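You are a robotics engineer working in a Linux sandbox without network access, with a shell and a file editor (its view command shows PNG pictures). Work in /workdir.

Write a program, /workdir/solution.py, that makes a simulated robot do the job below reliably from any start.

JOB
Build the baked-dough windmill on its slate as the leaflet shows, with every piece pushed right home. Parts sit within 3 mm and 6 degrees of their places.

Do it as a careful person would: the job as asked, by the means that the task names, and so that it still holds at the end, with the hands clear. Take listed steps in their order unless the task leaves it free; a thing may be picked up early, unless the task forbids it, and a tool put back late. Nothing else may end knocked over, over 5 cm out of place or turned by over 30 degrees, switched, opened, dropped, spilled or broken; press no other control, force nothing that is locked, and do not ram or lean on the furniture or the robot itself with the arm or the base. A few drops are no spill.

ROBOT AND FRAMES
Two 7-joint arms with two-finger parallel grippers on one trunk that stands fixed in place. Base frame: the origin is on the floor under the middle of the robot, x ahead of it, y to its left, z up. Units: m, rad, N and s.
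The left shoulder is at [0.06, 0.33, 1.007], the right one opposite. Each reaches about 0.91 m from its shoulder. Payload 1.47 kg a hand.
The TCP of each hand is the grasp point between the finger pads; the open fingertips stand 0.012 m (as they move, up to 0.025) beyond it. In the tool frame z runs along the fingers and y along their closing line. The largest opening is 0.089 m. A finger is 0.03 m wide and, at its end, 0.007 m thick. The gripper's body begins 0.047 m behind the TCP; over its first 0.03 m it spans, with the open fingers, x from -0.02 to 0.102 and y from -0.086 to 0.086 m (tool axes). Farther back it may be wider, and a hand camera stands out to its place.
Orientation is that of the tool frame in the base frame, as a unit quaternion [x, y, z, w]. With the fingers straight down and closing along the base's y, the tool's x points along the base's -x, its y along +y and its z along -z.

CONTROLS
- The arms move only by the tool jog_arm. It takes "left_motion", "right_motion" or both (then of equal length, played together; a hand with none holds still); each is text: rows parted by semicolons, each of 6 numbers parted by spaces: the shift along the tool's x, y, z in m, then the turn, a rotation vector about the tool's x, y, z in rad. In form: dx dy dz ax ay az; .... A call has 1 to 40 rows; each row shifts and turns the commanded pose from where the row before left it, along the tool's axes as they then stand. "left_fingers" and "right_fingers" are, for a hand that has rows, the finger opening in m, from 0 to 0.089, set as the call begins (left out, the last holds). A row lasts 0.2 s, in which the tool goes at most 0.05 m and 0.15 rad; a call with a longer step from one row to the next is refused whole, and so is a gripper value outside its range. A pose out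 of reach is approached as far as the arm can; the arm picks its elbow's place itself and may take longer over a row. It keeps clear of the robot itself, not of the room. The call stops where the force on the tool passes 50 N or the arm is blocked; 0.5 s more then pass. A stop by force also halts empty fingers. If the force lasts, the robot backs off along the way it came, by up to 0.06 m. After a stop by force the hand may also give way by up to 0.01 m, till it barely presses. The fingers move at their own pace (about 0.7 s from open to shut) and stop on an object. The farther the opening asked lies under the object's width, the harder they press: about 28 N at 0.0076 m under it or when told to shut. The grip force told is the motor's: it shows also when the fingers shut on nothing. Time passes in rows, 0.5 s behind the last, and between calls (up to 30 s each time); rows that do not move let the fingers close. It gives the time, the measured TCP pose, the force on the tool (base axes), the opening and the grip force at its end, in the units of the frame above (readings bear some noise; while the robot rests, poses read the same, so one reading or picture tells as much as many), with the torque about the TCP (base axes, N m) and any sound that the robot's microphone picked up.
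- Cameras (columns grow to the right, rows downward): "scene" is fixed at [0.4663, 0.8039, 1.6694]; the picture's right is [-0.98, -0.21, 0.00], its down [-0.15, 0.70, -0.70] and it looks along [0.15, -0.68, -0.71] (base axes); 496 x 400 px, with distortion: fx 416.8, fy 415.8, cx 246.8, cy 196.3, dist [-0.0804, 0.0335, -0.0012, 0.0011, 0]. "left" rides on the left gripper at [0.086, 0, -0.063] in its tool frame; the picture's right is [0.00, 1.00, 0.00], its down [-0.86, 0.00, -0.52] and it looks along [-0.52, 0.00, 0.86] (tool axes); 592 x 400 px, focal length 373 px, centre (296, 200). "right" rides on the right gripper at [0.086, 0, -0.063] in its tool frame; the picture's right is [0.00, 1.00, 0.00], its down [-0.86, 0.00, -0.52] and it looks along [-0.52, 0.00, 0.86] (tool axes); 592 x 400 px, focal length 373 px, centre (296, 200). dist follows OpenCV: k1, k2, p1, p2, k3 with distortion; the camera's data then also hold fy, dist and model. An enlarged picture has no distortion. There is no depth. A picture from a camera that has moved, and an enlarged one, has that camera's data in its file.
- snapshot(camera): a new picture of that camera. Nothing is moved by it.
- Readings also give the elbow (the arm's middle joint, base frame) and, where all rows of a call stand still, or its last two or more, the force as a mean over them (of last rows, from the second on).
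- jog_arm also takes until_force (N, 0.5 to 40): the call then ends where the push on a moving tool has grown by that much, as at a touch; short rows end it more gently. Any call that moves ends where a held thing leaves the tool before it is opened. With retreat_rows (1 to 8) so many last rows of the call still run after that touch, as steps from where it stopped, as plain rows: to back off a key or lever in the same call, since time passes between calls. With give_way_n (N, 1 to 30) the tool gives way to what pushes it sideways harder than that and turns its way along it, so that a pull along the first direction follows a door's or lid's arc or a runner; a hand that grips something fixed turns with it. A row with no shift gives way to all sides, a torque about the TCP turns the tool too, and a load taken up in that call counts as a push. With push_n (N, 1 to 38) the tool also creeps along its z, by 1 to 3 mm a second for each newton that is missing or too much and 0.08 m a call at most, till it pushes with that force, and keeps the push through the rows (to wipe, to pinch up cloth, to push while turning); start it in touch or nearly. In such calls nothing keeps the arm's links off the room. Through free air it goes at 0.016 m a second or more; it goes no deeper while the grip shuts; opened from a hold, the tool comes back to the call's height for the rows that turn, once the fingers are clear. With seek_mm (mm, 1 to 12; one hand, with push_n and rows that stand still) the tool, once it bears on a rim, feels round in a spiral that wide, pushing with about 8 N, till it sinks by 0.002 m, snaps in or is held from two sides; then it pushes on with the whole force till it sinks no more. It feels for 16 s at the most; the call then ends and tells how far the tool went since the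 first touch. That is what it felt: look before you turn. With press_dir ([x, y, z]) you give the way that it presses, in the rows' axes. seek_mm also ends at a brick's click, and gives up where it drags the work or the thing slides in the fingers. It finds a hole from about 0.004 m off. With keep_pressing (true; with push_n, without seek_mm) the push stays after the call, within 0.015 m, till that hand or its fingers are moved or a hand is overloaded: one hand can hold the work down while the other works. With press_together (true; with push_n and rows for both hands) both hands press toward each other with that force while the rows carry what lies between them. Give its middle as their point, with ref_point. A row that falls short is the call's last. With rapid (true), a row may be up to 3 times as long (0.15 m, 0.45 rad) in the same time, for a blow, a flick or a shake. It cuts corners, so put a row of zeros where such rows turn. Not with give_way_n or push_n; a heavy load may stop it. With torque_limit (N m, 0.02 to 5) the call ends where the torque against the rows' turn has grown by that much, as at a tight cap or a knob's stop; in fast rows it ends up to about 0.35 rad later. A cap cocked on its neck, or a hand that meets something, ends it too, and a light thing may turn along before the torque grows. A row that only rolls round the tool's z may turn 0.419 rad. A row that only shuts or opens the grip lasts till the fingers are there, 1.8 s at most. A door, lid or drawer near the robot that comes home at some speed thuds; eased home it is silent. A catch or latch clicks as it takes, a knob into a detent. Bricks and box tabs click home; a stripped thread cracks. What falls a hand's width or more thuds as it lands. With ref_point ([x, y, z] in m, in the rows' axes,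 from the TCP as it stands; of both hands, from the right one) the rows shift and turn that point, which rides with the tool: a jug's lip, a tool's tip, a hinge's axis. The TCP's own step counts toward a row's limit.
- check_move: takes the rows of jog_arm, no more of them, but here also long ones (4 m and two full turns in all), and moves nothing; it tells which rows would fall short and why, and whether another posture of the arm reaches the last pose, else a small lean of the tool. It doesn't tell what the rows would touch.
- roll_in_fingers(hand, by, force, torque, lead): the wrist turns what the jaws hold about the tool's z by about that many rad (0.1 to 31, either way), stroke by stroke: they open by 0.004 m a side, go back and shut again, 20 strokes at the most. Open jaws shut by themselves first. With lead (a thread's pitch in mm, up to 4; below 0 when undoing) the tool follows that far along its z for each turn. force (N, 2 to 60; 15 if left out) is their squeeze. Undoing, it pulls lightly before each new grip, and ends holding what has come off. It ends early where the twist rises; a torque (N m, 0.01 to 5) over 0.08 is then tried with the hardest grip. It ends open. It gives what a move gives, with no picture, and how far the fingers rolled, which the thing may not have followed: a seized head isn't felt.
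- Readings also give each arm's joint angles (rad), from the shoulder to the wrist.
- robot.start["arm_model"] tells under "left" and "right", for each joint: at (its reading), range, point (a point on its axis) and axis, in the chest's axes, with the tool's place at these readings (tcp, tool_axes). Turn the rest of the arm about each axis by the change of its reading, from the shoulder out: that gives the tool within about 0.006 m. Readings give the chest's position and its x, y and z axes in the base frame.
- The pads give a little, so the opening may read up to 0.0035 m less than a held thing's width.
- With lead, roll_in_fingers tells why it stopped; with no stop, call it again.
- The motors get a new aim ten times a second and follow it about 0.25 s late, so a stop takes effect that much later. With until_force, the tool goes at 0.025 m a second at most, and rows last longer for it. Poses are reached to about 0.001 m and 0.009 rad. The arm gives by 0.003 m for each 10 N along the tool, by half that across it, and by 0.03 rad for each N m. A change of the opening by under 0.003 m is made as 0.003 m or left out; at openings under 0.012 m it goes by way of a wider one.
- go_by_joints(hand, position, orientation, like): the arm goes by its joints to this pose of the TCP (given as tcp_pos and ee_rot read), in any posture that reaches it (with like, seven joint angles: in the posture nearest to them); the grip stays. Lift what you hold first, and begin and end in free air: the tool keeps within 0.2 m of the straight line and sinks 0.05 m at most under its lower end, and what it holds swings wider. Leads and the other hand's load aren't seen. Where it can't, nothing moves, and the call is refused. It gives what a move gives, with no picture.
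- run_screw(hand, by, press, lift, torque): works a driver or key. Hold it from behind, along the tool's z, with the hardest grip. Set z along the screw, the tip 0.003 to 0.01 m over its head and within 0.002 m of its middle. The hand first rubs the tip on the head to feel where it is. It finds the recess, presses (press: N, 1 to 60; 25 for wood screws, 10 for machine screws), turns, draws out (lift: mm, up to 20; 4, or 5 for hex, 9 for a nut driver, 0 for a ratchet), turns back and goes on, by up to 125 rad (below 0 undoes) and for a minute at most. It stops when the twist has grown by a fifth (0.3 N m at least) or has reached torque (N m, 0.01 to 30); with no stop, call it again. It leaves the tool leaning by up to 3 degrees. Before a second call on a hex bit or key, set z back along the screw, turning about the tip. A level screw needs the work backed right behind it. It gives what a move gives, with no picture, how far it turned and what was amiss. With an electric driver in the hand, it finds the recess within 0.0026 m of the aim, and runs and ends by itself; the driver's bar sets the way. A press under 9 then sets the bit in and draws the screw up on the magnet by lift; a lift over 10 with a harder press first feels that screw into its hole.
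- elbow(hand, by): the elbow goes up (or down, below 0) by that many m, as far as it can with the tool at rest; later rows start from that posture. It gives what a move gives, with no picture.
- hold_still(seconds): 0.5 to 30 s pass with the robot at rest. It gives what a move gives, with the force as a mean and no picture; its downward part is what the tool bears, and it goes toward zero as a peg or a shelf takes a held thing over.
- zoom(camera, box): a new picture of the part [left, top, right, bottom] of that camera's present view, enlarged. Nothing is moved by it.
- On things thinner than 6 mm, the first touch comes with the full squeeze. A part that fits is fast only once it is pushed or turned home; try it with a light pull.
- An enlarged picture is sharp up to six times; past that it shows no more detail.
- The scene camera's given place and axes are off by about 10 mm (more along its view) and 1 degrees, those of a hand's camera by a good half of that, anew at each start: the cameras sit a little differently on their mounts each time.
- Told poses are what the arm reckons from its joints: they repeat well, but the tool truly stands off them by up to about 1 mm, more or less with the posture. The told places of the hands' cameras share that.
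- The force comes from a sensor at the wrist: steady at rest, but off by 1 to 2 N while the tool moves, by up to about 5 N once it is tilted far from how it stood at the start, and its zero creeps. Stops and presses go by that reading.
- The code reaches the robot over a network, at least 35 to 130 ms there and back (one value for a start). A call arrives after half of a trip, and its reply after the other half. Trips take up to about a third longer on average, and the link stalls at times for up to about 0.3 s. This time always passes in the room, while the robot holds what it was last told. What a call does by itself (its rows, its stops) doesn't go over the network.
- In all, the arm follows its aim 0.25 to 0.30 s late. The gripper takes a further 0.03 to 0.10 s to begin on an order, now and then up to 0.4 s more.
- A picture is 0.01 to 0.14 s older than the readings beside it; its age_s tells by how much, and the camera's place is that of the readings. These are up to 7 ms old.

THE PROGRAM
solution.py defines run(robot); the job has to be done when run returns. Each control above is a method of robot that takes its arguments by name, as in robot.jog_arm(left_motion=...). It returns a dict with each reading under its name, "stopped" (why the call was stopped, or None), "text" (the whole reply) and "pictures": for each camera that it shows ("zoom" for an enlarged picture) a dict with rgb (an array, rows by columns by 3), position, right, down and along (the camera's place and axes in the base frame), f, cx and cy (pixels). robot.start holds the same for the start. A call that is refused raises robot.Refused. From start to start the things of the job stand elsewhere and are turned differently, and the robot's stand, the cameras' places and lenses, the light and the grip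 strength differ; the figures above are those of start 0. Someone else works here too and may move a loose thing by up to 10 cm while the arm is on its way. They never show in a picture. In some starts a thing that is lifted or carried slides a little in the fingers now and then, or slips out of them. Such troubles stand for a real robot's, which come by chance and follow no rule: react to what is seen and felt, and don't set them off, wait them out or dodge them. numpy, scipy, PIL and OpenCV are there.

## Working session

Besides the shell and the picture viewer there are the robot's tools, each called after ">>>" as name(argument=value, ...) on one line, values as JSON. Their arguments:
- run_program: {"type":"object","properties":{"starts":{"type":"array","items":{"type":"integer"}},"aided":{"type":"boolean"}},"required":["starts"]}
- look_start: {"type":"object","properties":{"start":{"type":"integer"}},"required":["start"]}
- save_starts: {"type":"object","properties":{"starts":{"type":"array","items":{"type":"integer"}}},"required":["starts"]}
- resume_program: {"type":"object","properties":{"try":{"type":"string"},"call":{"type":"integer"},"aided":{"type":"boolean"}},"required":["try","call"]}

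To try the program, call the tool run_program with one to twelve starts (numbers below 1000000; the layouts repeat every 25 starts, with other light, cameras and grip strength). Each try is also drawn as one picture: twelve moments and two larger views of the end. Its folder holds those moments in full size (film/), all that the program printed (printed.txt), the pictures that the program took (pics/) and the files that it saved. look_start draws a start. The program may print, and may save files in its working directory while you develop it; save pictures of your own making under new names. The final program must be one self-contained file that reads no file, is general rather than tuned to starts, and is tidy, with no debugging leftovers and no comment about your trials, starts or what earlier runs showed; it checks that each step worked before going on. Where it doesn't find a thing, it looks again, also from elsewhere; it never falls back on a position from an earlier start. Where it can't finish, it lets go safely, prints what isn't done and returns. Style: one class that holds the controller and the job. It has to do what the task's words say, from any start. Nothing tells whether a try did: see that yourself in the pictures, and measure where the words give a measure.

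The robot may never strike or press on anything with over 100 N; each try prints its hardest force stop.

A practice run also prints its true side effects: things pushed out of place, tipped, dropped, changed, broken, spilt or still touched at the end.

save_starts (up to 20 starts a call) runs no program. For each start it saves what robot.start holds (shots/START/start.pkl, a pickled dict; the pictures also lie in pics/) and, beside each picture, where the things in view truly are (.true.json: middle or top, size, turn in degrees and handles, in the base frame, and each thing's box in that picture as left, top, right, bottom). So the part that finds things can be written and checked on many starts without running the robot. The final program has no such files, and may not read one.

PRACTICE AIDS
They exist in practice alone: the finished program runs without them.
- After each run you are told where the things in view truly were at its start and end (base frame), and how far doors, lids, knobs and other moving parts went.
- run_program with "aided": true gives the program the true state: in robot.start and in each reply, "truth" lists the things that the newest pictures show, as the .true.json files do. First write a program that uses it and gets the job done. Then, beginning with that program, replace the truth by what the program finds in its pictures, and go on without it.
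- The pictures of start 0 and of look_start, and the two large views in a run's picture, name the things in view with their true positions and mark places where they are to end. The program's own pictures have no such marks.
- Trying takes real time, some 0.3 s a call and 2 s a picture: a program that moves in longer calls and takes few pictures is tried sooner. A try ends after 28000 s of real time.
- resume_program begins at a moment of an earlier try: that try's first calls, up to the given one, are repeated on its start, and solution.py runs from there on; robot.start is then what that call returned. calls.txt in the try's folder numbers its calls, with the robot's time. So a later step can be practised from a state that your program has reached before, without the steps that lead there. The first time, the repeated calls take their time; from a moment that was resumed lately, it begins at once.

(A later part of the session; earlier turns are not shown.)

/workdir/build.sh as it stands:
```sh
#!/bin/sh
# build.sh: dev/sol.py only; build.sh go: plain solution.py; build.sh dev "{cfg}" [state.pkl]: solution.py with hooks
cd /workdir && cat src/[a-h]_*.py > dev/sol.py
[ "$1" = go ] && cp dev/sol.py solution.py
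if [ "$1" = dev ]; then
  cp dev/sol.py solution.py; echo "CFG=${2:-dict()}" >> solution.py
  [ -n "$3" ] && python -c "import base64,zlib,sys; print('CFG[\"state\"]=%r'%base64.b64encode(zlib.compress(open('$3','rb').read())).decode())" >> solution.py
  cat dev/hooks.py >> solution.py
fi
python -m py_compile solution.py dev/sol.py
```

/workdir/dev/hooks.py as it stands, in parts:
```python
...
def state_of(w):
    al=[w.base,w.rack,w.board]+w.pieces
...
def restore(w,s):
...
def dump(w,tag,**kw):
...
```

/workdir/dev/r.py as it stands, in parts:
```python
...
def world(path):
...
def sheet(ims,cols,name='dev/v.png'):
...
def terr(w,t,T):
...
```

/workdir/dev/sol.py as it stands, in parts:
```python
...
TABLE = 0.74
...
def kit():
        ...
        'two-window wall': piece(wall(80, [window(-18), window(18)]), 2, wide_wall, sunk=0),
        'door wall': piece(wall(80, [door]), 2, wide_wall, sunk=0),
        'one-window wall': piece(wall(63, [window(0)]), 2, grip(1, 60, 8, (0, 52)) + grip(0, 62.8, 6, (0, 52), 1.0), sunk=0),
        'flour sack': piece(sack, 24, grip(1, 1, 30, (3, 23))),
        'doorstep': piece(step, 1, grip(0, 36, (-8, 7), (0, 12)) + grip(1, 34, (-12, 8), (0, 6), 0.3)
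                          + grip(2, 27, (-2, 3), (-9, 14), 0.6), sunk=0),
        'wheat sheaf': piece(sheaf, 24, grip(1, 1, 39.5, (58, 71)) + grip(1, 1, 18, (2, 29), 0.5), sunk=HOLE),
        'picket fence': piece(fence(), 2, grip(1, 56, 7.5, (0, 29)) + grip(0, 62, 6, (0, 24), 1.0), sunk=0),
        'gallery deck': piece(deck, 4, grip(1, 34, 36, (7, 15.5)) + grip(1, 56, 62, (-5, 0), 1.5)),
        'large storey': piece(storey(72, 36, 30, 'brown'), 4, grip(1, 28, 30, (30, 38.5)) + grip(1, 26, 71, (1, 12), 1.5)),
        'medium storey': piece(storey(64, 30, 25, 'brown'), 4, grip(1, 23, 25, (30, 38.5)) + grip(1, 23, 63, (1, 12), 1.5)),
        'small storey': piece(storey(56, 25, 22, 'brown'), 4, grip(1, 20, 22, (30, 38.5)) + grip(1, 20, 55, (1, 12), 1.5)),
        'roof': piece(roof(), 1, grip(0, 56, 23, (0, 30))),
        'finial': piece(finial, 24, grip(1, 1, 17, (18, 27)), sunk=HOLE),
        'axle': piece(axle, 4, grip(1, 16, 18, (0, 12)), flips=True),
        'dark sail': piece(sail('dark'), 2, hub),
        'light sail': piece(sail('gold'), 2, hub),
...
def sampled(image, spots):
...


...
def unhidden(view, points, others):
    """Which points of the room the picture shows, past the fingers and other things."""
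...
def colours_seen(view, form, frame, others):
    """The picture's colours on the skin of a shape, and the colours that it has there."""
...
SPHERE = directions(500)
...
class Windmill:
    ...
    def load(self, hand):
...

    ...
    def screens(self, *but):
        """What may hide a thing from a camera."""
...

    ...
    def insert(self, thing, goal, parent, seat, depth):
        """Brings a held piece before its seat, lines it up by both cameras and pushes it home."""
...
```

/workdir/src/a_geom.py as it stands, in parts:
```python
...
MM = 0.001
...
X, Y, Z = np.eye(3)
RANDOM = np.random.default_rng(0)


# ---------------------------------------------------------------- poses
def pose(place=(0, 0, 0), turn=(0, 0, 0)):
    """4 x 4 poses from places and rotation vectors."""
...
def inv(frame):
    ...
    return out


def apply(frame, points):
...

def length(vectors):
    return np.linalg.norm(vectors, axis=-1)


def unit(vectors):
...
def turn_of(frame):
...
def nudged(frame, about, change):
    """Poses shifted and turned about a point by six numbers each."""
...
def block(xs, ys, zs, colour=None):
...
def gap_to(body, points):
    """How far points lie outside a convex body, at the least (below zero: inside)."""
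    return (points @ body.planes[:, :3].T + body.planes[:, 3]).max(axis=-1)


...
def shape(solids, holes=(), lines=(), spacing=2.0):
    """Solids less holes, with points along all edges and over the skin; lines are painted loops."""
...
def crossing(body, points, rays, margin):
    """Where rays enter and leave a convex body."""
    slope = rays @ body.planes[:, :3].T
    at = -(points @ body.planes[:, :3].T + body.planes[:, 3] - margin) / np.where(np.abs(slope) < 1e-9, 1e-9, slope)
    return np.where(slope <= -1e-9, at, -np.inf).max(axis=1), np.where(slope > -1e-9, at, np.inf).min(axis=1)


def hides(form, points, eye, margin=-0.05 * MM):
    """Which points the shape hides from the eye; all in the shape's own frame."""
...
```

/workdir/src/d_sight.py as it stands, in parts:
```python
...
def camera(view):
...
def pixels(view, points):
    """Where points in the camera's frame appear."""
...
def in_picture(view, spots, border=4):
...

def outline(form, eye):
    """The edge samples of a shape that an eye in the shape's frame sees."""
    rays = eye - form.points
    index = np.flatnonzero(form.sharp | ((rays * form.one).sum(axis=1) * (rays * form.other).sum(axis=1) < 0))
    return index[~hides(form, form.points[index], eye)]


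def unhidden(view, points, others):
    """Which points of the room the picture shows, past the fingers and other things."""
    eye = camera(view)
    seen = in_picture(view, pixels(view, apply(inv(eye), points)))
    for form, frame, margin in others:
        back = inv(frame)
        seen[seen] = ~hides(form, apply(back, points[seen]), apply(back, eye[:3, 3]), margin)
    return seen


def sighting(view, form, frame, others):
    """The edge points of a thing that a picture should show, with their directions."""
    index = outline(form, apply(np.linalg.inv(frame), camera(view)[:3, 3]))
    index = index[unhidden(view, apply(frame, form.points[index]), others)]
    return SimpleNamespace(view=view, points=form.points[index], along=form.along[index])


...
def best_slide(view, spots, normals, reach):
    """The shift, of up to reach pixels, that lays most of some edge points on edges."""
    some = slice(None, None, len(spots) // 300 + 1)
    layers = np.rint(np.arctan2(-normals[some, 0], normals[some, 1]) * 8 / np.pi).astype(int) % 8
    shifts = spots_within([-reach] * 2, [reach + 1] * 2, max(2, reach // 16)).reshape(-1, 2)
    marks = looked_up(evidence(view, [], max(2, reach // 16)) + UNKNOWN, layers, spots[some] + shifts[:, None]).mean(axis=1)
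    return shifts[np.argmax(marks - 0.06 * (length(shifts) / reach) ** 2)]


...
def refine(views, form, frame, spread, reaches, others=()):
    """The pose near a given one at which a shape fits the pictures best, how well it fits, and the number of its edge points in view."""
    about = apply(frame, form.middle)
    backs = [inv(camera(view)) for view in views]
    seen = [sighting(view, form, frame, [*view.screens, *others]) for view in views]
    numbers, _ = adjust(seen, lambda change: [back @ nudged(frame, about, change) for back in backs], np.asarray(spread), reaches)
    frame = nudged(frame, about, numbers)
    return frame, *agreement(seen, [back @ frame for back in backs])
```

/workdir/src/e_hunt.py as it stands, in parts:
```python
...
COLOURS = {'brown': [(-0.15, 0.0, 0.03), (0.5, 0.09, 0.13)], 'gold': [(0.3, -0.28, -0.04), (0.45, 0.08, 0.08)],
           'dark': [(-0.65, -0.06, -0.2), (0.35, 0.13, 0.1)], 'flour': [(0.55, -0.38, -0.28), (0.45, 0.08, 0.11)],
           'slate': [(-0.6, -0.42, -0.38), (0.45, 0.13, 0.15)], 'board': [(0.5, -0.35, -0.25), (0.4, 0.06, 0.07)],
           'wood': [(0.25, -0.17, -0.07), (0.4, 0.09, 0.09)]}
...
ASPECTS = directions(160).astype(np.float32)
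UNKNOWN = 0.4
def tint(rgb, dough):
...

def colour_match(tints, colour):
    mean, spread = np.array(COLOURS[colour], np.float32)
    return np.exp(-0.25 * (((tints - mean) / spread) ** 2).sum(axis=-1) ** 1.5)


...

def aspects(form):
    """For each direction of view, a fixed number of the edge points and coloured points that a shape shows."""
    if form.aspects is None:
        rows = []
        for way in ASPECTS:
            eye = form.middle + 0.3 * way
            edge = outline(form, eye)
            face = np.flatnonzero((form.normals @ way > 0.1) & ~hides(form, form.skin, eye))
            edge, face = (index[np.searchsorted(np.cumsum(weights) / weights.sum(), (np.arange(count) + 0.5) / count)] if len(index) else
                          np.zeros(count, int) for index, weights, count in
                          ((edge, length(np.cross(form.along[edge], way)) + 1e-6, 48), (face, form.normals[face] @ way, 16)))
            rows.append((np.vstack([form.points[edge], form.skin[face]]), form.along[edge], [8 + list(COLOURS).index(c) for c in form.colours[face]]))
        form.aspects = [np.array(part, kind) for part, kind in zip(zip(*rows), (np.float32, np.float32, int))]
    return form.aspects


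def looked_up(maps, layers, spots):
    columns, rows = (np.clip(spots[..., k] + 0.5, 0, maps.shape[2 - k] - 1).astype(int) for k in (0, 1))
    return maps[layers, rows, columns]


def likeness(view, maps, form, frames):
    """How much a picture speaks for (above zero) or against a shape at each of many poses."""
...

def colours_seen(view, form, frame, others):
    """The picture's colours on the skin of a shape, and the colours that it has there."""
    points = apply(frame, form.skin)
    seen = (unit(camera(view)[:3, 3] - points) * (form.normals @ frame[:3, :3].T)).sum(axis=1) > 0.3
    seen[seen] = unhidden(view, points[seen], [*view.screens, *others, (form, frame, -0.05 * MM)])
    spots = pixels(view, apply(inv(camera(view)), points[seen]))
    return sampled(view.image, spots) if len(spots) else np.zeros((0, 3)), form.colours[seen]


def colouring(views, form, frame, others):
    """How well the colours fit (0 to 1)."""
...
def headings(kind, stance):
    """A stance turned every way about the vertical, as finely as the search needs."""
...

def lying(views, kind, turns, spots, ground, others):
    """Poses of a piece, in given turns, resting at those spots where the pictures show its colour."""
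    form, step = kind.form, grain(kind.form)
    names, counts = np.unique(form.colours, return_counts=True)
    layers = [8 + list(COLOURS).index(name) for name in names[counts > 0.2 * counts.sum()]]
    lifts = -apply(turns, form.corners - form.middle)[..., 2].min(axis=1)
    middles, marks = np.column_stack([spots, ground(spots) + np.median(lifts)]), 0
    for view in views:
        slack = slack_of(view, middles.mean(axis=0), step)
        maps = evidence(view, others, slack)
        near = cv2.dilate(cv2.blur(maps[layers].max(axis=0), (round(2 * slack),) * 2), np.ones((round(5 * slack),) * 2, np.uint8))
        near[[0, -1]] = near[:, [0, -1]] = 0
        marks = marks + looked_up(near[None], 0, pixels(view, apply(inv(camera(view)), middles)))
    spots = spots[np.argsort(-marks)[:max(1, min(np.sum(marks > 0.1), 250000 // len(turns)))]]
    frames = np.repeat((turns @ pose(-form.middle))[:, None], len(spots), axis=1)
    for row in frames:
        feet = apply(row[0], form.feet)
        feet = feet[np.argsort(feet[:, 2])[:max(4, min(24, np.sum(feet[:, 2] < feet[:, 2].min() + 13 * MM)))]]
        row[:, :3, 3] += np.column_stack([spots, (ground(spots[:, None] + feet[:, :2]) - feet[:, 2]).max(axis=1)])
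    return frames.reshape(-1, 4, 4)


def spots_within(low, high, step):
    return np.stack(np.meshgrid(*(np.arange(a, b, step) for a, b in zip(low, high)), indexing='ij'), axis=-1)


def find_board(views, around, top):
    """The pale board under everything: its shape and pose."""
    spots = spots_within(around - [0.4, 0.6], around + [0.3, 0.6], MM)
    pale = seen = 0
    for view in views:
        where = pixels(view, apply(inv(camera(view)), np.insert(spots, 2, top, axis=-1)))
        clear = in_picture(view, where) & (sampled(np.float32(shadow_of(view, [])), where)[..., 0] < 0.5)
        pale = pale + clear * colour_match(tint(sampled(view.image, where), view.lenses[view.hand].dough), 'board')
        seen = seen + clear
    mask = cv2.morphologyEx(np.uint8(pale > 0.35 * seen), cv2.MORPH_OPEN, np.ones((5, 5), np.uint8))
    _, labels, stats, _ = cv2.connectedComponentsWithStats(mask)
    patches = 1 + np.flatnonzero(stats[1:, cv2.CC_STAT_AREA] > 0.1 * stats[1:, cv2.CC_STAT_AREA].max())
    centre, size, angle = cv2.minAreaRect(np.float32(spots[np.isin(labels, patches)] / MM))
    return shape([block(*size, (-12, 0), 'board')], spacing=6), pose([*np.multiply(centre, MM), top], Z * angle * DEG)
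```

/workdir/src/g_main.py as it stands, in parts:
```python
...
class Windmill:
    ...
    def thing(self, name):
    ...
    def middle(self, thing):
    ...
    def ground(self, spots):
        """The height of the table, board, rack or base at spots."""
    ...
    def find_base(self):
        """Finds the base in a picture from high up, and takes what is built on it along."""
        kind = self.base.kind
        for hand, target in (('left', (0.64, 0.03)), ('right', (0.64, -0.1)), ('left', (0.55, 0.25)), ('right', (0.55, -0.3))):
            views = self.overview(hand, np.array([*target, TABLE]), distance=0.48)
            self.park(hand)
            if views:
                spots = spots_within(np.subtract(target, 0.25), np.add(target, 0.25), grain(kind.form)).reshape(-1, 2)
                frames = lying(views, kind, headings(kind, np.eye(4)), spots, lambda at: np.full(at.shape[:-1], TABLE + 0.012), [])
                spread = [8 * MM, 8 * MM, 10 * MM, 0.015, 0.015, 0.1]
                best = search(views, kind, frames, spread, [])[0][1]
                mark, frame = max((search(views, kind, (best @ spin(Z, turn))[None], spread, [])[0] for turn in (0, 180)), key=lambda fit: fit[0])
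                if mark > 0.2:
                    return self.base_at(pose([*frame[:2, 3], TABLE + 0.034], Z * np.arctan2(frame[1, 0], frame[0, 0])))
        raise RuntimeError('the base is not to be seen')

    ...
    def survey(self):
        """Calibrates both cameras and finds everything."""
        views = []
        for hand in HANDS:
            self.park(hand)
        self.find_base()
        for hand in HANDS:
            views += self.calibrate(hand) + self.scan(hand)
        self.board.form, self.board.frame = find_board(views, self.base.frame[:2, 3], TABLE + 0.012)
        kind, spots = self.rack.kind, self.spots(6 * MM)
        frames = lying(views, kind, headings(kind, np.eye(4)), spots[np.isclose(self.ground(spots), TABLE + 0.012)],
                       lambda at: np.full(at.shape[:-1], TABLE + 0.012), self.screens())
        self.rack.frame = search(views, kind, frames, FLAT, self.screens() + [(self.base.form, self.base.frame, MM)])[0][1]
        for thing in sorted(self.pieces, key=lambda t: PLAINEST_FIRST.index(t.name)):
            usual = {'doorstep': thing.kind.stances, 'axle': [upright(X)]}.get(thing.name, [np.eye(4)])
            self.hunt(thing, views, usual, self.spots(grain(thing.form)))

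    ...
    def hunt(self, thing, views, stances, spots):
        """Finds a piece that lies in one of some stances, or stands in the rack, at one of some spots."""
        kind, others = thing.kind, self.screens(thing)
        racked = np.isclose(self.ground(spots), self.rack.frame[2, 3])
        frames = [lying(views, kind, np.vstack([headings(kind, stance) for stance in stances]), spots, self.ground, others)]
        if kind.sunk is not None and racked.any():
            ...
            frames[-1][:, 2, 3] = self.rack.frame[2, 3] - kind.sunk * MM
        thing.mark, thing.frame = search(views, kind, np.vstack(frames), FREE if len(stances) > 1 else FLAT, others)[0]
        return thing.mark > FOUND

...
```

View /workdir/dev/v.png

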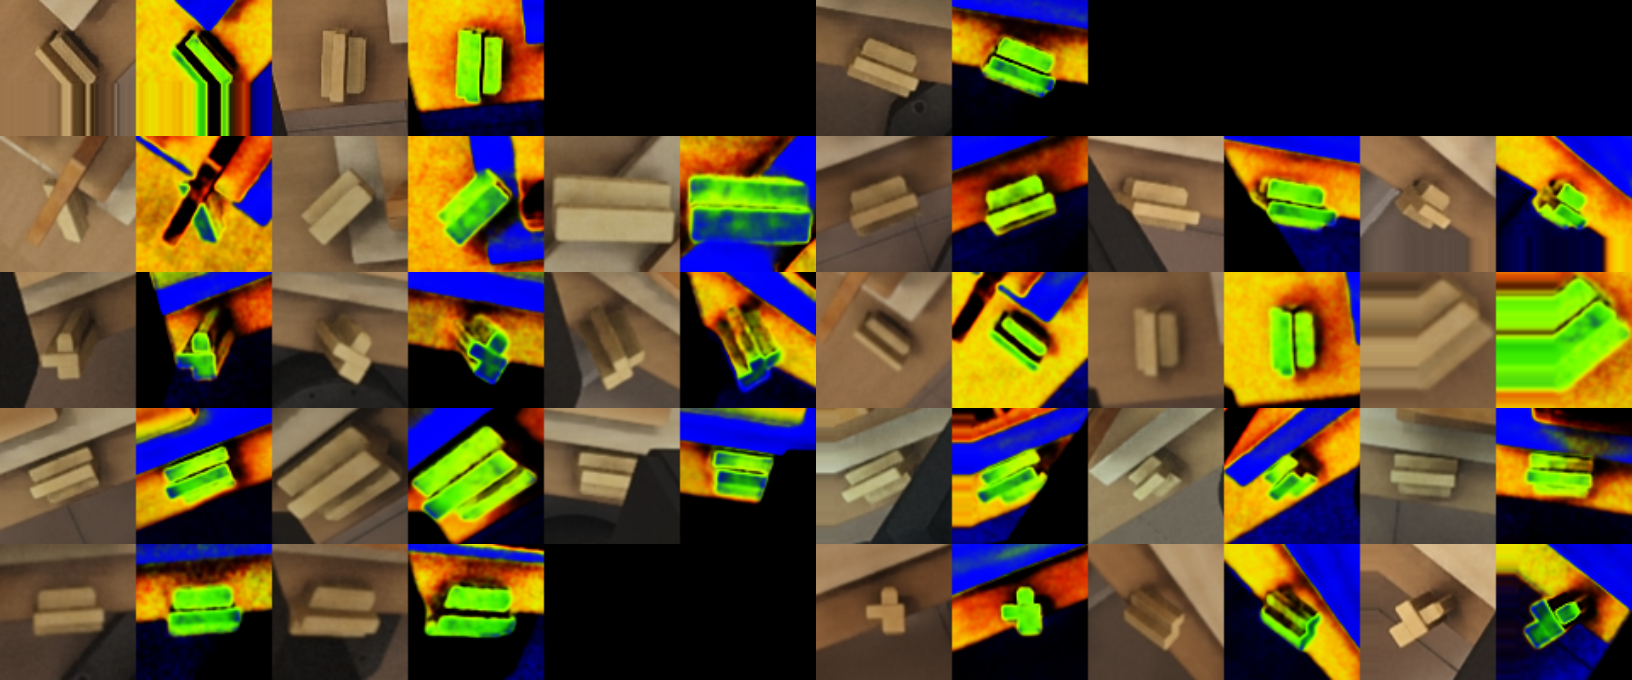

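```bash
cd /workdir && python - <<'E'
p='src/e_hunt.py'; s=open(p).read()
a=s.index('def colour_match'); b=s.index('def aspects')
s=s[:a]+'''def colour_gap(tints, colour):
    mean, spread = np.array(COLOURS[colour], np.float32)
    return (((tints - mean) / spread) ** 2).sum(axis=-1)


def colour_match(tints, colour):
    """How well tints fit a colour (0 to 1); gold has to fit better than the wood and the board that are so like it."""
    gap = colour_gap(tints, colour)
    rival = np.minimum(colour_gap(tints, 'wood'), colour_gap(tints, 'board')) if colour == 'gold' else 20
    return np.exp(-0.25 * gap ** 1.5) * (0.5 + 0.5 * np.tanh(0.8 * (rival - gap) + 0.6))


def shadow_of(view, others):
    """The part of a picture that the fingers and other things take up."""
    mask = np.zeros(view.size[::-1], np.uint8)
    for form, frame, margin in [*view.screens, *others]:
        local = inv(camera(view)) @ frame
        for body in form.solids if margin >= 0 else ():
            points = apply(local, body.corners)
            if points[:, 2].min() > 0.01:
                hull = cv2.convexHull(pixels(view, points).round().astype(np.int32))
                cv2.fillConvexPoly(mask, hull, 1)
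                cv2.polylines(mask, [hull], True, 1, max(1, round(2 * margin * view.focal / points[:, 2].mean())))
    return mask


def evidence(view, shadow, slack):
    """Maps of a picture, in hundredths above or below not knowing: edges in eight directions, spread by slack pixels, then the colours."""
    if view.maps is None:
        slopes = [cv2.Sobel(view.image, cv2.CV_32F, *axis) / 8 for axis in ((1, 0), (0, 1))]
        across = np.array([length(-np.sin(a) * slopes[0] + np.cos(a) * slopes[1]) for a in np.arange(8, dtype=np.float32) * np.pi / 8])
        contrast = np.maximum(across - np.roll(across, 4, axis=0), 1e-3) / (view.image.mean(axis=2) + 30)
        tints = tint(view.image, np.float32(view.lenses[view.hand].dough))
        edges, colours, view.maps = 1 / (1 + (0.06 / contrast) ** 2), [colour_match(tints, c) for c in COLOURS], []
        for _ in range(4):
            near = [cv2.GaussianBlur(cv2.dilate(e, cv2.getStructuringElement(cv2.MORPH_CROSS, (3, 3))), (0, 0), 0.7) for e in edges]
            view.maps.append(np.int8(100 * (np.array([1.15 * n - 0.4 * cv2.blur(n, (13, 13)) for n in near] + colours) - UNKNOWN)))
            edges = [cv2.dilate(e, np.ones((2, 2), np.uint8), anchor=(0, 0))[::2, ::2] for e in edges]
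            colours = [cv2.resize(c, edges[0].shape[::-1], interpolation=cv2.INTER_AREA) for c in colours]
    level = int(np.clip(np.log2(slack / 1.1), 0, 3))
    clear = np.pad(shadow[::2 ** level, ::2 ** level][1:-1, 1:-1] == 0, 1)
    return view.maps[level] * clear


def looked_up(view, maps, layers, spots):
    spots = (spots + 0.5) * np.float32(maps.shape[2] / view.size[0])
    columns, rows = (np.clip(spots[..., k], 0, maps.shape[2 - k] - 1).astype(np.int32) for k in (0, 1))
    return maps[layers, rows, columns] * np.float32(0.01)


'''+s[b:]
a=s.index('def looked_up(maps'); b=s.index('def colours_seen')
s=s[:a]+'''def likeness(view, shadow, form, frames, step):
    """How much a picture speaks for (above zero) or against a shape at each of many poses, good to about a step."""
    points, along, layers = aspects(form)
    back, marks = np.float32(inv(camera(view))), np.zeros(len(frames))
    middles = apply(back, frames[:, :3] @ np.float32([*form.middle, 1]))
    shown = np.flatnonzero(in_picture(view, pixels(view, middles), -0.5 * form.radius * view.focal / np.maximum(middles[:, 2:], 0.05)))
    if len(shown):
        maps = evidence(view, shadow, 0.6 * step * view.focal / max(0.05, np.median(middles[shown, 2])))
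        for rows in np.array_split(shown, len(shown) // 2000 + 1):
            local = back @ np.float32(frames[rows])
            which = (-np.einsum('nij,ni->nj', local[:, :3, :3], np.float32(middles[rows])) @ ASPECTS.T).argmax(axis=1)
            placed, ways = apply(local, points[which]), along[which] @ local[:, :3, :3].swapaxes(1, 2)
            ways = ways[..., :2] * placed[:, :48, 2:] - placed[:, :48, :2] * ways[..., 2:]
            slant = np.rint(np.arctan2(ways[..., 1], ways[..., 0]) * np.float32(8 / np.pi)).astype(int) % 8
            found = looked_up(view, maps, np.hstack([slant, layers[which]]), pixels(view, placed))
            edges, colours = found[:, :48].mean(axis=1), found[:, 48:].mean(axis=1)
            marks[rows] = 0.4 * edges + 0.2 * colours + 0.4 * np.minimum(edges, colours)
    return marks


def grain(form):
    """The step in which a shape is looked for."""
    return np.clip(form.radius / 7, 4 * MM, 8 * MM)


def unlike(kind, frames, count, apart):
    """Of many poses, the numbers of the first few of which no two put the piece in nearly the same place."""
    probes = kind.form.middle + kind.form.radius * np.vstack([0 * X, X, Y, Z]) * 0.7
    kept, left, points = [], np.arange(len(frames)), apply(frames, probes)
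    while len(left) and len(kept) < count:
        kept.append(left[0])
        twins = apply(frames[left[0]] @ kind.alike, probes)
        near = length(points[left, 0] - twins[0, 0]) < 2 * apart
        near[near] = length(points[left[near], None] - twins).max(axis=2).min(axis=1) < apart
        left = left[~near]
    return np.array(kept)


def search(views, kind, frames, spread, others):
    """The poses, best first with their marks, that grow out of many guesses when they are laid on the pictures."""
    form, step, spread = kind.form, grain(kind.form), np.asarray(spread)
    shadows = [shadow_of(view, others) for view in views]
    for share, count in ((1, 40), (0.5, 16), (0.25, 5)):
        marks = sum(likeness(view, shadow, form, frames, share * step) for view, shadow in zip(views, shadows))
        order = np.argsort(-marks)[:3000]
        order = order[unlike(kind, frames[order], count, step * 1.2)]
        best = np.float64(frames[order])
        jitter = RANDOM.normal(size=(len(best), 50, 6)) * np.minimum(spread, 0.5 * share * step / np.array([1, 1, 1, *[form.radius] * 3]))
        frames = np.vstack([best, *nudged(best[:, None], apply(best, form.middle[None]), jitter)])
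    fits = []
    for frame in best[marks[order] >= marks[order[0]] - 0.4 * abs(marks[order[0]])]:
        middles = np.array([apply(inv(camera(view)) @ frame, form.middle) for view in views])
        nearest = [views[i] for i in np.argsort(middles[:, 2]) if in_picture(views[i], pixels(views[i], middles[i]), -10)][:5]
        reach = np.clip(0.3 * step * views[0].focal / middles[:, 2].mean(), 2.5, 8)
        frame, mark, _ = refine(nearest, form, pose(frame[:3, 3], turn_of(frame)), np.minimum(spread, [3 * MM] * 3 + [0.15] * 3), (reach, 0.7 * reach, 2, 1.5), others)
        fits.append((colouring(nearest, form, frame, others) * mark, frame))
    return sorted(fits, key=lambda fit: -fit[0])


'''+s[b:]
a=s.index('def lying'); b=s.index('def spots_within')
s=s[:a]+'''def likely_spots(views, form, spots, ground, others):
    """Spots, the likeliest first, over which the pictures show edges and the colours of a shape."""
    names, counts = np.unique(form.colours, return_counts=True)
    layers = [8 + list(COLOURS).index(name) for name in names[counts > 0.2 * counts.sum()]]
    middles, marks, seen = np.column_stack([spots, ground(spots) + min(np.ptp(form.corners[:, 2]) / 2, 0.02)]), 0, 0.7
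    for view in views:
        points, shadow = apply(inv(camera(view)), middles), shadow_of(view, others)
        size = np.clip(np.median(np.ptp(form.corners, axis=0)), 0.016, 0.04) * view.focal / max(0.05, np.median(points[:, 2]))
        maps = evidence(view, shadow, size / 5)
        span = (max(3, round(size * maps.shape[2] / view.size[0])),) * 2
        clear = maps.any(axis=0)
        edges, colours = (cv2.blur(np.float32(maps[rows].max(axis=0) + 100 * UNKNOWN) * clear, span) for rows in (slice(8), layers))
        shown = np.minimum(edges / 35, 1) * np.minimum(colours / 30, 1)
        marks = marks + looked_up(view, (100 * shown * clear)[None], 0, pixels(view, points))
        seen = seen + looked_up(view, 100.0 * clear[None], 0, pixels(view, points))
    return spots[np.argsort(-marks / seen)[:max(1, np.sum(marks > 0.2 * seen))]]


def lying(form, turns, spots, ground):
    """Poses of a shape, in given turns, resting at the first of some spots."""
    spots = spots[:max(1, 50000 // len(turns))]
    frames = np.repeat(np.float32(turns @ pose(-form.middle))[:, None], len(spots), axis=1)
    for row in frames:
        feet = apply(row[0], form.feet)
        feet = feet[np.argsort(feet[:, 2])[:max(4, min(24, np.sum(feet[:, 2] < feet[:, 2].min() + 13 * MM)))]]
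        row[:, :3, 3] += np.column_stack([spots, (ground(spots[:, None] + feet[:, :2]) - feet[:, 2]).max(axis=1)])
    return frames.reshape(-1, 4, 4)


'''+s[b:]
s=s.replace("spots = spots_within(around - [0.4, 0.6], around + [0.3, 0.6], MM)","spots = spots_within(around - [0.4, 0.6], around + [0.3, 0.6], 2 * MM)").replace("np.ones((5, 5), np.uint8))\n    _, labels","np.ones((3, 3), np.uint8))\n    _, labels")
s=s.replace("shape([block(*size, (-12, 0), 'board')], spacing=6)","shape([block(*np.add(size, 1), (-12, 0), 'board')], spacing=6)")
open(p,'w').write(s)

p='src/d_sight.py'; s=open(p).read()
s=s.replace("looked_up(evidence(view, [], max(2, reach // 16)) + UNKNOWN, layers, spots[some] + shifts[:, None]).mean(axis=1)","looked_up(view, evidence(view, shadow_of(view, []), max(2, reach / 10)), layers, spots[some] + shifts[:, None]).mean(axis=1)")
s=s.replace("""    seen = in_picture(view, pixels(view, apply(inv(eye), points)))
    for form, frame, margin in others:
        back = inv(frame)
        seen[seen] = ~hides(form, apply(back, points[seen]), apply(back, eye[:3, 3]), margin)
""","""    seen = in_picture(view, pixels(view, apply(inv(eye), points)))
    rays = unit(points - eye[:3, 3])
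    for form, frame, margin in others:
        way = apply(frame, form.middle) - eye[:3, 3]
        near = seen & (way @ way - (rays @ way) ** 2 < (form.radius + abs(margin)) ** 2)
        if near.any():
            back = inv(frame)
            seen[near] = ~hides(form, apply(back, points[near]), apply(back, eye[:3, 3]), margin)
""")
open(p,'w').write(s)

p='src/g_main.py'; s=open(p).read()
s=s.replace("""                frames = lying(views, kind, headings(kind, np.eye(4)), spots, lambda at: np.full(at.shape[:-1], TABLE + 0.012), [])
""","""                frames = lying(kind.form, headings(kind, np.eye(4)), likely_spots(views, kind.form, spots, on_board, []), on_board)
""")
a=s.index("        kind, spots = self.rack.kind"); b=s.index("        self.rack.frame = search")
s=s[:a]+"""        self.find_pieces(views)

    def find_pieces(self, views):
        kind, spots = self.rack.kind, self.spots(grain(self.rack.form))
        spots = spots[np.all([np.isclose(self.ground(spots + 0.08 * way), on_board(spots)) for way in SPHERE[240:260, :2]], axis=0)]
        frames = lying(kind.form, headings(kind, np.eye(4)), spots, on_board)
"""+s[b:]
a=s.index("        racked = np.isclose"); b=s.index("        thing.mark, thing.frame = search(views, kind, np.vstack")
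s=s[:a]+"""        spots = likely_spots(views, kind.form, spots, self.ground, others)
        frames = [lying(kind.form, np.vstack([headings(kind, stance) for stance in stances]), spots, self.ground)]
        racked = spots[np.isclose(self.ground(spots), self.rack.frame[2, 3])]
        if kind.sunk is not None and len(racked):
            frames.append(lying(kind.form, headings(kind, np.eye(4)), racked, self.ground))
            frames[-1][:, 2, 3] = self.rack.frame[2, 3] - kind.sunk * MM
"""+s[b:]
open(p,'w').write(s)
p='src/e_hunt.py'; s=open(p).read()
s=s.replace('''def spots_within(''','''def on_board(spots):
    return np.full(spots.shape[:-1], TABLE + 0.012)


def spots_within(''')
open(p,'w').write(s)
p='src/a_geom.py'; s=open(p).read()
s=s.replace("RANDOM = np.random.default_rng(0)\n","RANDOM = np.random.default_rng(0)\ncv2.setNumThreads(1)\n")
open(p,'w').write(s)
E
./build.sh; cat > dev/s3.py <<'E'
from r import *
import resource
for st in sys.argv[1:]:
    w,V,s=world(glob.glob(f'runs/*_start{st}/s*_survey.pkl')[-1]); T=s['truth0']; t=time.process_time(); w.rack.frame=None
    w.board.form,w.board.frame=find_board(V,w.base.frame[:2,3],TABLE+.012)
    w.find_pieces(V); o=[]
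    for th in w.pieces:
        e,x=terr(w,th,T)
        if (e or 0)>.0045 or th.mark<.4: o.append(f"{th.name} {th.mark:.2f} e{(e or 0)*1000:.0f}")
    print(st,f'{time.process_time()-t:.0f}s',resource.getrusage(0).ru_maxrss//1000,'MB rack',((w.rack.frame-w.base.frame)[:2,3]*1000).round(),o,flush=True)
    pickle.dump(state_of(w),open(f'dev/lay{st}.pkl','wb'))
E
export OPENBLAS_NUM_THREADS=1; python -m cProfile -s tottime dev/s3.py 100 | head -32
```

```text
100 31s 291 MB rack [-110.  289.] ['two-window wall 0.48 e52', 'door wall 0.52 e53', 'wheat sheaf 0.38 e3', 'picket fence 0.37 e3', 'picket fence 0.38 e3', 'finial 0.35 e0']
         4286549 function calls (4270979 primitive calls) in 32.652 seconds

   Ordered by: internal time

   ncalls  tottime  percall  cumtime  percall filename:lineno(function)
      756    7.473    0.010   26.461    0.035 sol.py:698(likeness)
   233442    5.562    0.000    5.562    0.000 {method 'reduce' of 'numpy.ufunc' objects}
    26700    4.656    0.000    4.656    0.000 sol.py:483(pixels)
    41621    2.586    0.000    2.610    0.000 sol.py:53(apply)
     3213    2.234    0.001    2.692    0.001 sol.py:676(looked_up)
    39071    1.874    0.000    4.590    0.000 sol.py:173(crossing)
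     7140    0.632    0.000    6.158    0.001 sol.py:180(hides)
      681    0.448    0.001    0.928    0.001 sol.py:1019(ground)
      868    0.411    0.000    1.844    0.002 sol.py:658(evidence)
      501    0.292    0.001    0.710    0.001 sol.py:632(colour_gap)
     8701    0.291    0.000    0.291    0.000 _methods.py:98(_clip)
    67296    0.272    0.000    1.198    0.000 _linalg.py:2623(norm)
    52703    0.236    0.000    0.236    0.000 {method 'astype' of 'numpy.ndarray' objects}
     3658    0.221    0.000    0.221    0.000 {method 'argmax' of 'numpy.ndarray' objects}
     2733    0.165    0.000    0.185    0.000 shape_base.py:295(hstack)
      756    0.164    0.000    6.356    0.008 sol.py:682(aspects)
     1662    0.159    0.000    0.371    0.000 sol.py:488(in_picture)
    10224    0.159    0.000    0.490    0.000 numeric.py:1556(cross)
     2982    0.150    0.000    0.150    0.000 {remap}
     1893    0.140    0.000    0.478    0.000 sol.py:129(gap_to)
       30    0.130    0.004    1.082    0.036 sol.py:800(lying)
    13330    0.125    0.000    0.125    0.000 {built-in method numpy._core._multiarray_umath.c_einsum}
    26654    0.122    0.000    0.560    0.000 _methods.py:117(_mean)
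    62578    0.120    0.000    0.182    0.000 numeric.py:1420(normalize_axis_tuple)
     3075    0.118    0.000    3.487    0.001 sol.py:497(outline)
    11470    0.113    0.000    0.232    0.000 sol.py:20(pose)
```

```bash
cd /workdir && python - <<'E'
p='src/e_hunt.py'; s=open(p).read()
a=s.index('def looked_up'); b=s.index('def grain')
s=s[:a]+'''def looked_up(view, maps, layers, columns, rows):
    scale = np.float32(maps.shape[2] / view.size[0])
    columns, rows = (np.clip((at + np.float32(0.5)) * scale, 0, size - 1).astype(np.int32) for at, size in zip((columns, rows), maps.shape[:0:-1]))
    return maps.take((layers * maps.shape[1] + rows) * maps.shape[2] + columns) * np.float32(0.01)


def spread_over(index, weights, count):
    """A fixed number of picks, each as often as its weight asks."""
    return index[np.searchsorted(np.cumsum(weights) / weights.sum(), (np.arange(count) + 0.5) / count)] if len(index) else np.zeros(count, int)


def aspects(form):
    """For each direction of view: 40 edge points that a shape shows, 16 coloured points, points just along those edges; and the colours."""
    if form.aspects is None:
        rows = []
        for way in ASPECTS:
            eye = form.middle + 0.3 * way
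            edge, face = outline(form, eye, 140), np.flatnonzero(form.normals @ way > 0.1)
            face = spread_over(face, form.normals[face] @ way, 40)
            face = face[~hides(form, form.skin[face], eye)]
            edge, face = spread_over(edge, length(np.cross(form.along[edge], way)) + 1e-6, 40), spread_over(face, np.ones(len(face)), 16)
            points = np.vstack([form.points[edge], form.skin[face], form.points[edge] + MM * form.along[edge]])
            rows.append((np.insert(points, 3, 1, axis=1).T, [8 + list(COLOURS).index(c) for c in form.colours[face]]))
        form.aspects = [np.array(part, kind) for part, kind in zip(zip(*rows), (np.float32, np.int32))]
    return form.aspects


def likeness(view, shadow, form, frames, step):
    """How much a picture speaks for (above zero) or against a shape at each of many poses, good to about a step."""
    points, layers = aspects(form)
    back, marks = np.float32(inv(camera(view))), np.zeros(len(frames))
    lens = np.float32([[view.focal, 0, view.centre[0], 0], [0, view.focal, view.centre[1], 0], [0, 0, 1, 0]]) @ back
    middles = (np.float32(frames).reshape(-1, 4) @ np.float32([*form.middle, 1])).reshape(-1, 4)
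    x, y, depth = lens @ middles.T
    reach = 0.5 * form.radius * view.focal
    shown = np.flatnonzero((depth > 0.05) & (np.minimum(x, y) > -reach) & (x < view.size[0] * depth + reach) & (y < view.size[1] * depth + reach))
    if len(shown):
        maps = evidence(view, shadow, 0.6 * step * view.focal / np.median(depth[shown]))
        for rows in np.array_split(shown, len(shown) // 1000 + 1):
            some = np.float32(frames[rows])
            which = (np.einsum('nij,ni->nj', some[:, :3, :3], np.float32(camera(view)[:3, 3]) - middles[rows, :3]) @ ASPECTS.T).argmax(axis=1)
            x, y, depth = (lens @ some @ points[which]).swapaxes(0, 1)
            x, y = x / depth, y / depth
            slant = np.int32(np.arctan2(y[:, 56:] - y[:, :40], x[:, 56:] - x[:, :40]) * np.float32(8 / np.pi) + np.float32(8.5)) & 7
            found = looked_up(view, maps, np.hstack([slant, layers[which]]), x[:, :56], y[:, :56])
            edges, colours = found[:, :40].mean(axis=1), found[:, 40:].mean(axis=1)
            marks[rows] = 0.4 * edges + 0.2 * colours + 0.4 * np.minimum(edges, colours)
    return marks


'''+s[b:]
s=s.replace("""        marks = marks + looked_up(view, (100 * shown * clear)[None], 0, pixels(view, points))
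        seen = seen + looked_up(view, 100.0 * clear[None], 0, pixels(view, points))""","""        marks = marks + looked_up(view, (100 * shown * clear)[None], 0, *pixels(view, points).T)
        seen = seen + looked_up(view, 100 * clear[None], 0, *pixels(view, points).T)""")
open(p,'w').write(s)
p='src/d_sight.py'; s=open(p).read()
s=s.replace("layers, spots[some] + shifts[:, None]).mean(axis=1)","layers, *(spots[some].T[:, None] + shifts.T[..., None])).mean(axis=1)")
s=s.replace('''def outline(form, eye):
    """The edge samples of a shape that an eye in the shape's frame sees."""''','''def outline(form, eye, most=2000):
    """The edge samples of a shape that an eye in the shape's frame sees."""''')
s=s.replace("""< 0))
    return index[~hides""","""< 0))
    index = index[::len(index) // most + 1]
    return index[~hides""")
s=s.replace("def sighting(view, form, frame, others):","def sighting(view, form, frame, others, most=2000):").replace("camera(view)[:3, 3]))\n    index = index[unhidden","camera(view)[:3, 3]), most)\n    index = index[unhidden")
s=s.replace("seen = [sighting(view, form, frame, [*view.screens, *others]) for view in views]","seen = [sighting(view, form, frame, [*view.screens, *others], 400) for view in views]")
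open(p,'w').write(s)
p='src/a_geom.py'; s=open(p).read()
s=s.replace("""    return (points @ body.planes[:, :3].T + body.planes[:, 3]).max(axis=-1)""","""    return (np.tensordot(body.planes[:, :3], points, (1, -1)).T + body.planes[:, 3]).T.max(axis=0)""")
s=s.replace("""    slope = rays @ body.planes[:, :3].T
    at = -(points @ body.planes[:, :3].T + body.planes[:, 3] - margin) / np.where(np.abs(slope) < 1e-9, 1e-9, slope)
    return np.where(slope <= -1e-9, at, -np.inf).max(axis=1), np.where(slope > -1e-9, at, np.inf).min(axis=1)""","""    slope = body.planes[:, :3] @ rays.T + 1e-12
    at = (margin - body.planes[:, 3:] - body.planes[:, :3] @ points.T) / slope
    return np.where(slope < 0, at, -np.inf).max(axis=0), np.where(slope < 0, np.inf, at).min(axis=0)""")
s=s.replace("""def length(vectors):
    return np.linalg.norm(vectors, axis=-1)""","""def length(vectors):
    return np.sqrt(np.einsum('...i,...i', vectors, vectors))""")
open(p,'w').write(s)
E
./build.sh; export OPENBLAS_NUM_THREADS=1; python -m cProfile -s tottime dev/s3.py 100 | head -22; (python dev/s3.py 103 105 106 107 110 111 > /tmp/a.txt &) ; python dev/s3.py 113 114 117 120 123; sleep 15; cat /tmp/a.txt
```

```text
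100 12s 298 MB rack [-110.  289.] ['two-window wall 0.41 e52', 'door wall 0.51 e53', 'doorstep 0.10 e201', 'wheat sheaf 0.38 e4', 'picket fence 0.37 e3', 'picket fence 0.37 e3', 'finial 0.38 e0']
         4517916 function calls (4502343 primitive calls) in 13.113 seconds

   Ordered by: internal time

   ncalls  tottime  percall  cumtime  percall filename:lineno(function)
      756    2.314    0.003    7.884    0.010 sol.py:704(likeness)
   172427    1.626    0.000    1.626    0.000 {method 'reduce' of 'numpy.ufunc' objects}
    38928    0.638    0.000    0.825    0.000 sol.py:173(crossing)
      681    0.439    0.001    0.916    0.001 sol.py:1028(ground)
      878    0.412    0.000    1.594    0.002 sol.py:659(evidence)
     6653    0.395    0.000    0.395    0.000 {method 'take' of 'numpy.ndarray' objects}
    83061    0.383    0.000    0.383    0.000 {built-in method numpy._core._multiarray_umath.c_einsum}
     7204    0.347    0.000    1.670    0.000 sol.py:180(hides)
    22961    0.295    0.000    0.295    0.000 sol.py:483(pixels)
      455    0.291    0.001    0.707    0.002 sol.py:633(colour_gap)
    16605    0.259    0.000    0.440    0.000 sol.py:679(<genexpr>)
     5535    0.246    0.000    1.079    0.000 sol.py:677(looked_up)
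     5910    0.220    0.000    0.220    0.000 {method 'argmax' of 'numpy.ndarray' objects}
    38179    0.216    0.000    0.234    0.000 sol.py:53(apply)
    67399    0.158    0.000    0.479    0.000 sol.py:57(length)
      756    0.134    0.000    2.010    0.003 sol.py:688(aspects)
113 11s 280 MB rack [-108.  289.] ['two-window wall 0.45 e52', 'door wall 0.47 e52', 'wheat sheaf 0.38 e1', 'picket fence 0.38 e1', 'finial 0.28 e0']
114 9s 297 MB rack [-110.  288.] ['two-window wall 0.43 e52', 'door wall 0.51 e52', 'doorstep 0.39 e6', 'picket fence 0.39 e2', 'picket fence 0.34 e2', 'finial 0.37 e0']
117 8s 299 MB rack [-123.  284.] ['flour sack 0.40 e2', 'flour sack 0.37 e2', 'doorstep 0.18 e76', 'wheat sheaf 0.33 e1', 'picket fence 0.27 e1', 'picket fence 0.27 e1', 'finial 0.36 e0', 'axle 0.35 e0']
120 8s 301 MB rack [-324. -257.] ['one-window wall 0.39 e1', 'doorstep 0.40 e10', 'wheat sheaf 0.30 e2', 'picket fence 0.29 e8', 'picket fence 0.26 e9']
123 9s 302 MB rack [-136.  261.] ['doorstep 0.01 e234', 'wheat sheaf 0.37 e3', 'picket fence 0.35 e1']
103 11s 279 MB rack [-107.  289.] ['two-window wall 0.42 e51', 'door wall 0.48 e53', 'doorstep 0.39 e9', 'wheat sheaf 0.37 e2', 'picket fence 0.27 e2', 'finial 0.31 e0', 'light sail 0.27 e0']
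105 9s 307 MB rack [-108.  290.] ['doorstep 0.24 e251', 'picket fence 0.37 e1', 'picket fence 0.00 e111', 'finial 0.32 e0']
106 9s 309 MB rack [-110.  287.] ['two-window wall 0.50 e52', 'door wall 0.52 e51', 'doorstep 0.56 e7', 'picket fence 0.41 e12', 'axle 0.33 e0']
107 9s 309 MB rack [-132.  255.] ['doorstep 0.04 e232', 'picket fence 0.42 e11', 'picket fence 0.34 e2']
110 9s 309 MB rack [-112.  290.] ['two-window wall 0.42 e52', 'door wall 0.51 e51', 'doorstep 0.48 e12', 'picket fence 0.34 e1', 'finial 0.39 e0']
111 9s 309 MB rack [-111.  292.] ['wheat sheaf 0.39 e2', 'picket fence 0.40 e3']
```

```bash
cd /workdir && cat > dev/s4.py <<'E'
from r import *
import matplotlib; matplotlib.use('Agg'); import matplotlib.pyplot as P
E
python -c "import matplotlib" 2>&1 | tail -1; cat > dev/s4.py <<'E'
from r import *
ims=[]
for st in (100,103,105,106,107,110,111,113,114,117,120,123):
    w,V,s=world(glob.glob(f'runs/*_start{st}/s*_survey.pkl')[-1]); T=s['truth0']
    l=pickle.load(open(f'dev/lay{st}.pkl','rb')); R=w.rack.frame; restore(w,l); w.rack.frame=R
    im=np.full((300,600,3),255,np.uint8)
    def put(t,c):
        for b,x,y in t[:: len(t)//600+1]:
            cv2.circle(im,(int(250+x*450),int(60-y*450)),0,c,-1); cv2.circle(im,(int(450+b*120),int(60-y*450-(x+.2)*-300)),0,c,-1)
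    D={}
    for v in V:
        for th,key in [(w.rack,'rack'),(w.board,'board')]+[(t,t.name) for t in w.pieces if t.name in('gallery deck','picket fence','flour sack','finial') and t.mark>.25]:
            rgb,c=colours_seen(v,th.form,th.frame,w.screens(th)); D.setdefault(key,[]).append(tint(rgb,w.lenses[v.hand].dough))
        c=apply(w.board.frame,w.board.form.corners); pts=np.column_stack([np.random.uniform(c[:,0].min(),c[:,0].max(),200),c[:,1].max()+np.random.uniform(.02,.08,200),np.full(200,.74)])
        pts=pts[unhidden(v,pts,v.screens+w.screens())]
        if len(pts): D.setdefault('table',[]).append(tint(sampled(v.image,pixels(v,apply(inv(camera(v)),pts))),w.lenses[v.hand].dough))
    C={'board':(0,0,255),'rack':(255,0,0),'table':(0,0,0),'gallery deck':(0,200,200),'picket fence':(0,200,0),'flour sack':(255,0,255)}
    o=''
    for k,c in C.items():
        if k in D: t=np.vstack(D[k]); put(t,c); o+=f' {k[:5]} {np.median(t,0)}'
    print(st,o); cv2.putText(im,str(st),(5,20),0,.6,(0,0,0)); cv2.rectangle(im,(0,0),(599,299),(0,0,0)); ims.append(im)
sheet(ims,3)
E
python dev/s4.py
```

```text
ModuleNotFoundError: No module named 'matplotlib'
100  board [ 0.55 -0.36 -0.25] rack [ 0.24 -0.19 -0.05] table [ 0.3  -0.22 -0.08] galle [ 0.51 -0.32 -0.08] picke [-0.   -0.2   0.01] flour [ 0.41 -0.36 -0.25]
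103  board [ 0.52 -0.36 -0.28] rack [ 0.23 -0.19 -0.08] table [ 0.28 -0.22 -0.12] galle [ 0.5  -0.31 -0.12] picke [ 0.05 -0.2  -0.  ] flour [ 0.47 -0.36 -0.29]
105  board [ 0.53 -0.35 -0.24] rack [ 0.18 -0.19 -0.04] table [ 0.25 -0.22 -0.07] galle [ 0.52 -0.3  -0.07] picke [ 0.03 -0.22  0.01] flour [ 0.39 -0.36 -0.25]
106  board [ 0.53 -0.35 -0.23] rack [ 0.34 -0.19 -0.05] table [ 0.38 -0.22 -0.08] galle [ 0.47 -0.3  -0.06] picke [ 0.2  -0.22  0.  ] flour [ 0.35 -0.34 -0.23]
107  board [ 0.59 -0.36 -0.25] rack [ 0.28 -0.19 -0.05] table [ 0.33 -0.22 -0.09] galle [ 0.52 -0.3  -0.08] picke [ 0.04 -0.2   0.02] flour [ 0.52 -0.36 -0.27]
110  board [ 0.52 -0.35 -0.26] rack [ 0.26 -0.19 -0.06] table [ 0.34 -0.22 -0.11] galle [ 0.47 -0.3  -0.08] picke [ 0.05 -0.2  -0.  ] flour [ 0.45 -0.35 -0.26]
111  board [ 0.52 -0.35 -0.25] rack [ 0.29 -0.19 -0.06] table [ 0.32 -0.21 -0.09] galle [ 0.47 -0.31 -0.09] picke [ 0.14 -0.22  0.  ] flour [ 0.42 -0.35 -0.26]
113  board [ 0.53 -0.35 -0.25] rack [ 0.27 -0.19 -0.07] table [ 0.29 -0.21 -0.1 ] galle [ 0.55 -0.31 -0.09] picke [ 0.08 -0.21 -0.01] flour [ 0.43 -0.35 -0.27]
114  board [ 0.5  -0.34 -0.23] rack [ 0.28 -0.19 -0.04] table [ 0.31 -0.21 -0.07] galle [ 0.5  -0.3  -0.07] picke [ 0.05 -0.2   0.02] flour [ 0.49 -0.36 -0.25]
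117  board [ 0.53 -0.36 -0.24] rack [ 0.21 -0.19 -0.04] table [ 0.24 -0.22 -0.06] galle [ 0.51 -0.31 -0.08] picke [-0.02 -0.2   0.03] flour [ 0.39 -0.36 -0.24]
120  board [ 0.33 -0.35 -0.24] rack [ 0.24 -0.19 -0.04] table [ 0.25 -0.23 -0.08] galle [ 0.42 -0.31 -0.06] picke [ 0.09 -0.21  0.  ] flour [ 0.36 -0.35 -0.23]
123  board [ 0.57 -0.36 -0.26] rack [ 0.34 -0.2  -0.07] table [ 0.37 -0.22 -0.11] galle [ 0.5  -0.3  -0.09] picke [ 0.14 -0.22 -0.  ] flour [ 0.54 -0.36 -0.27]
```

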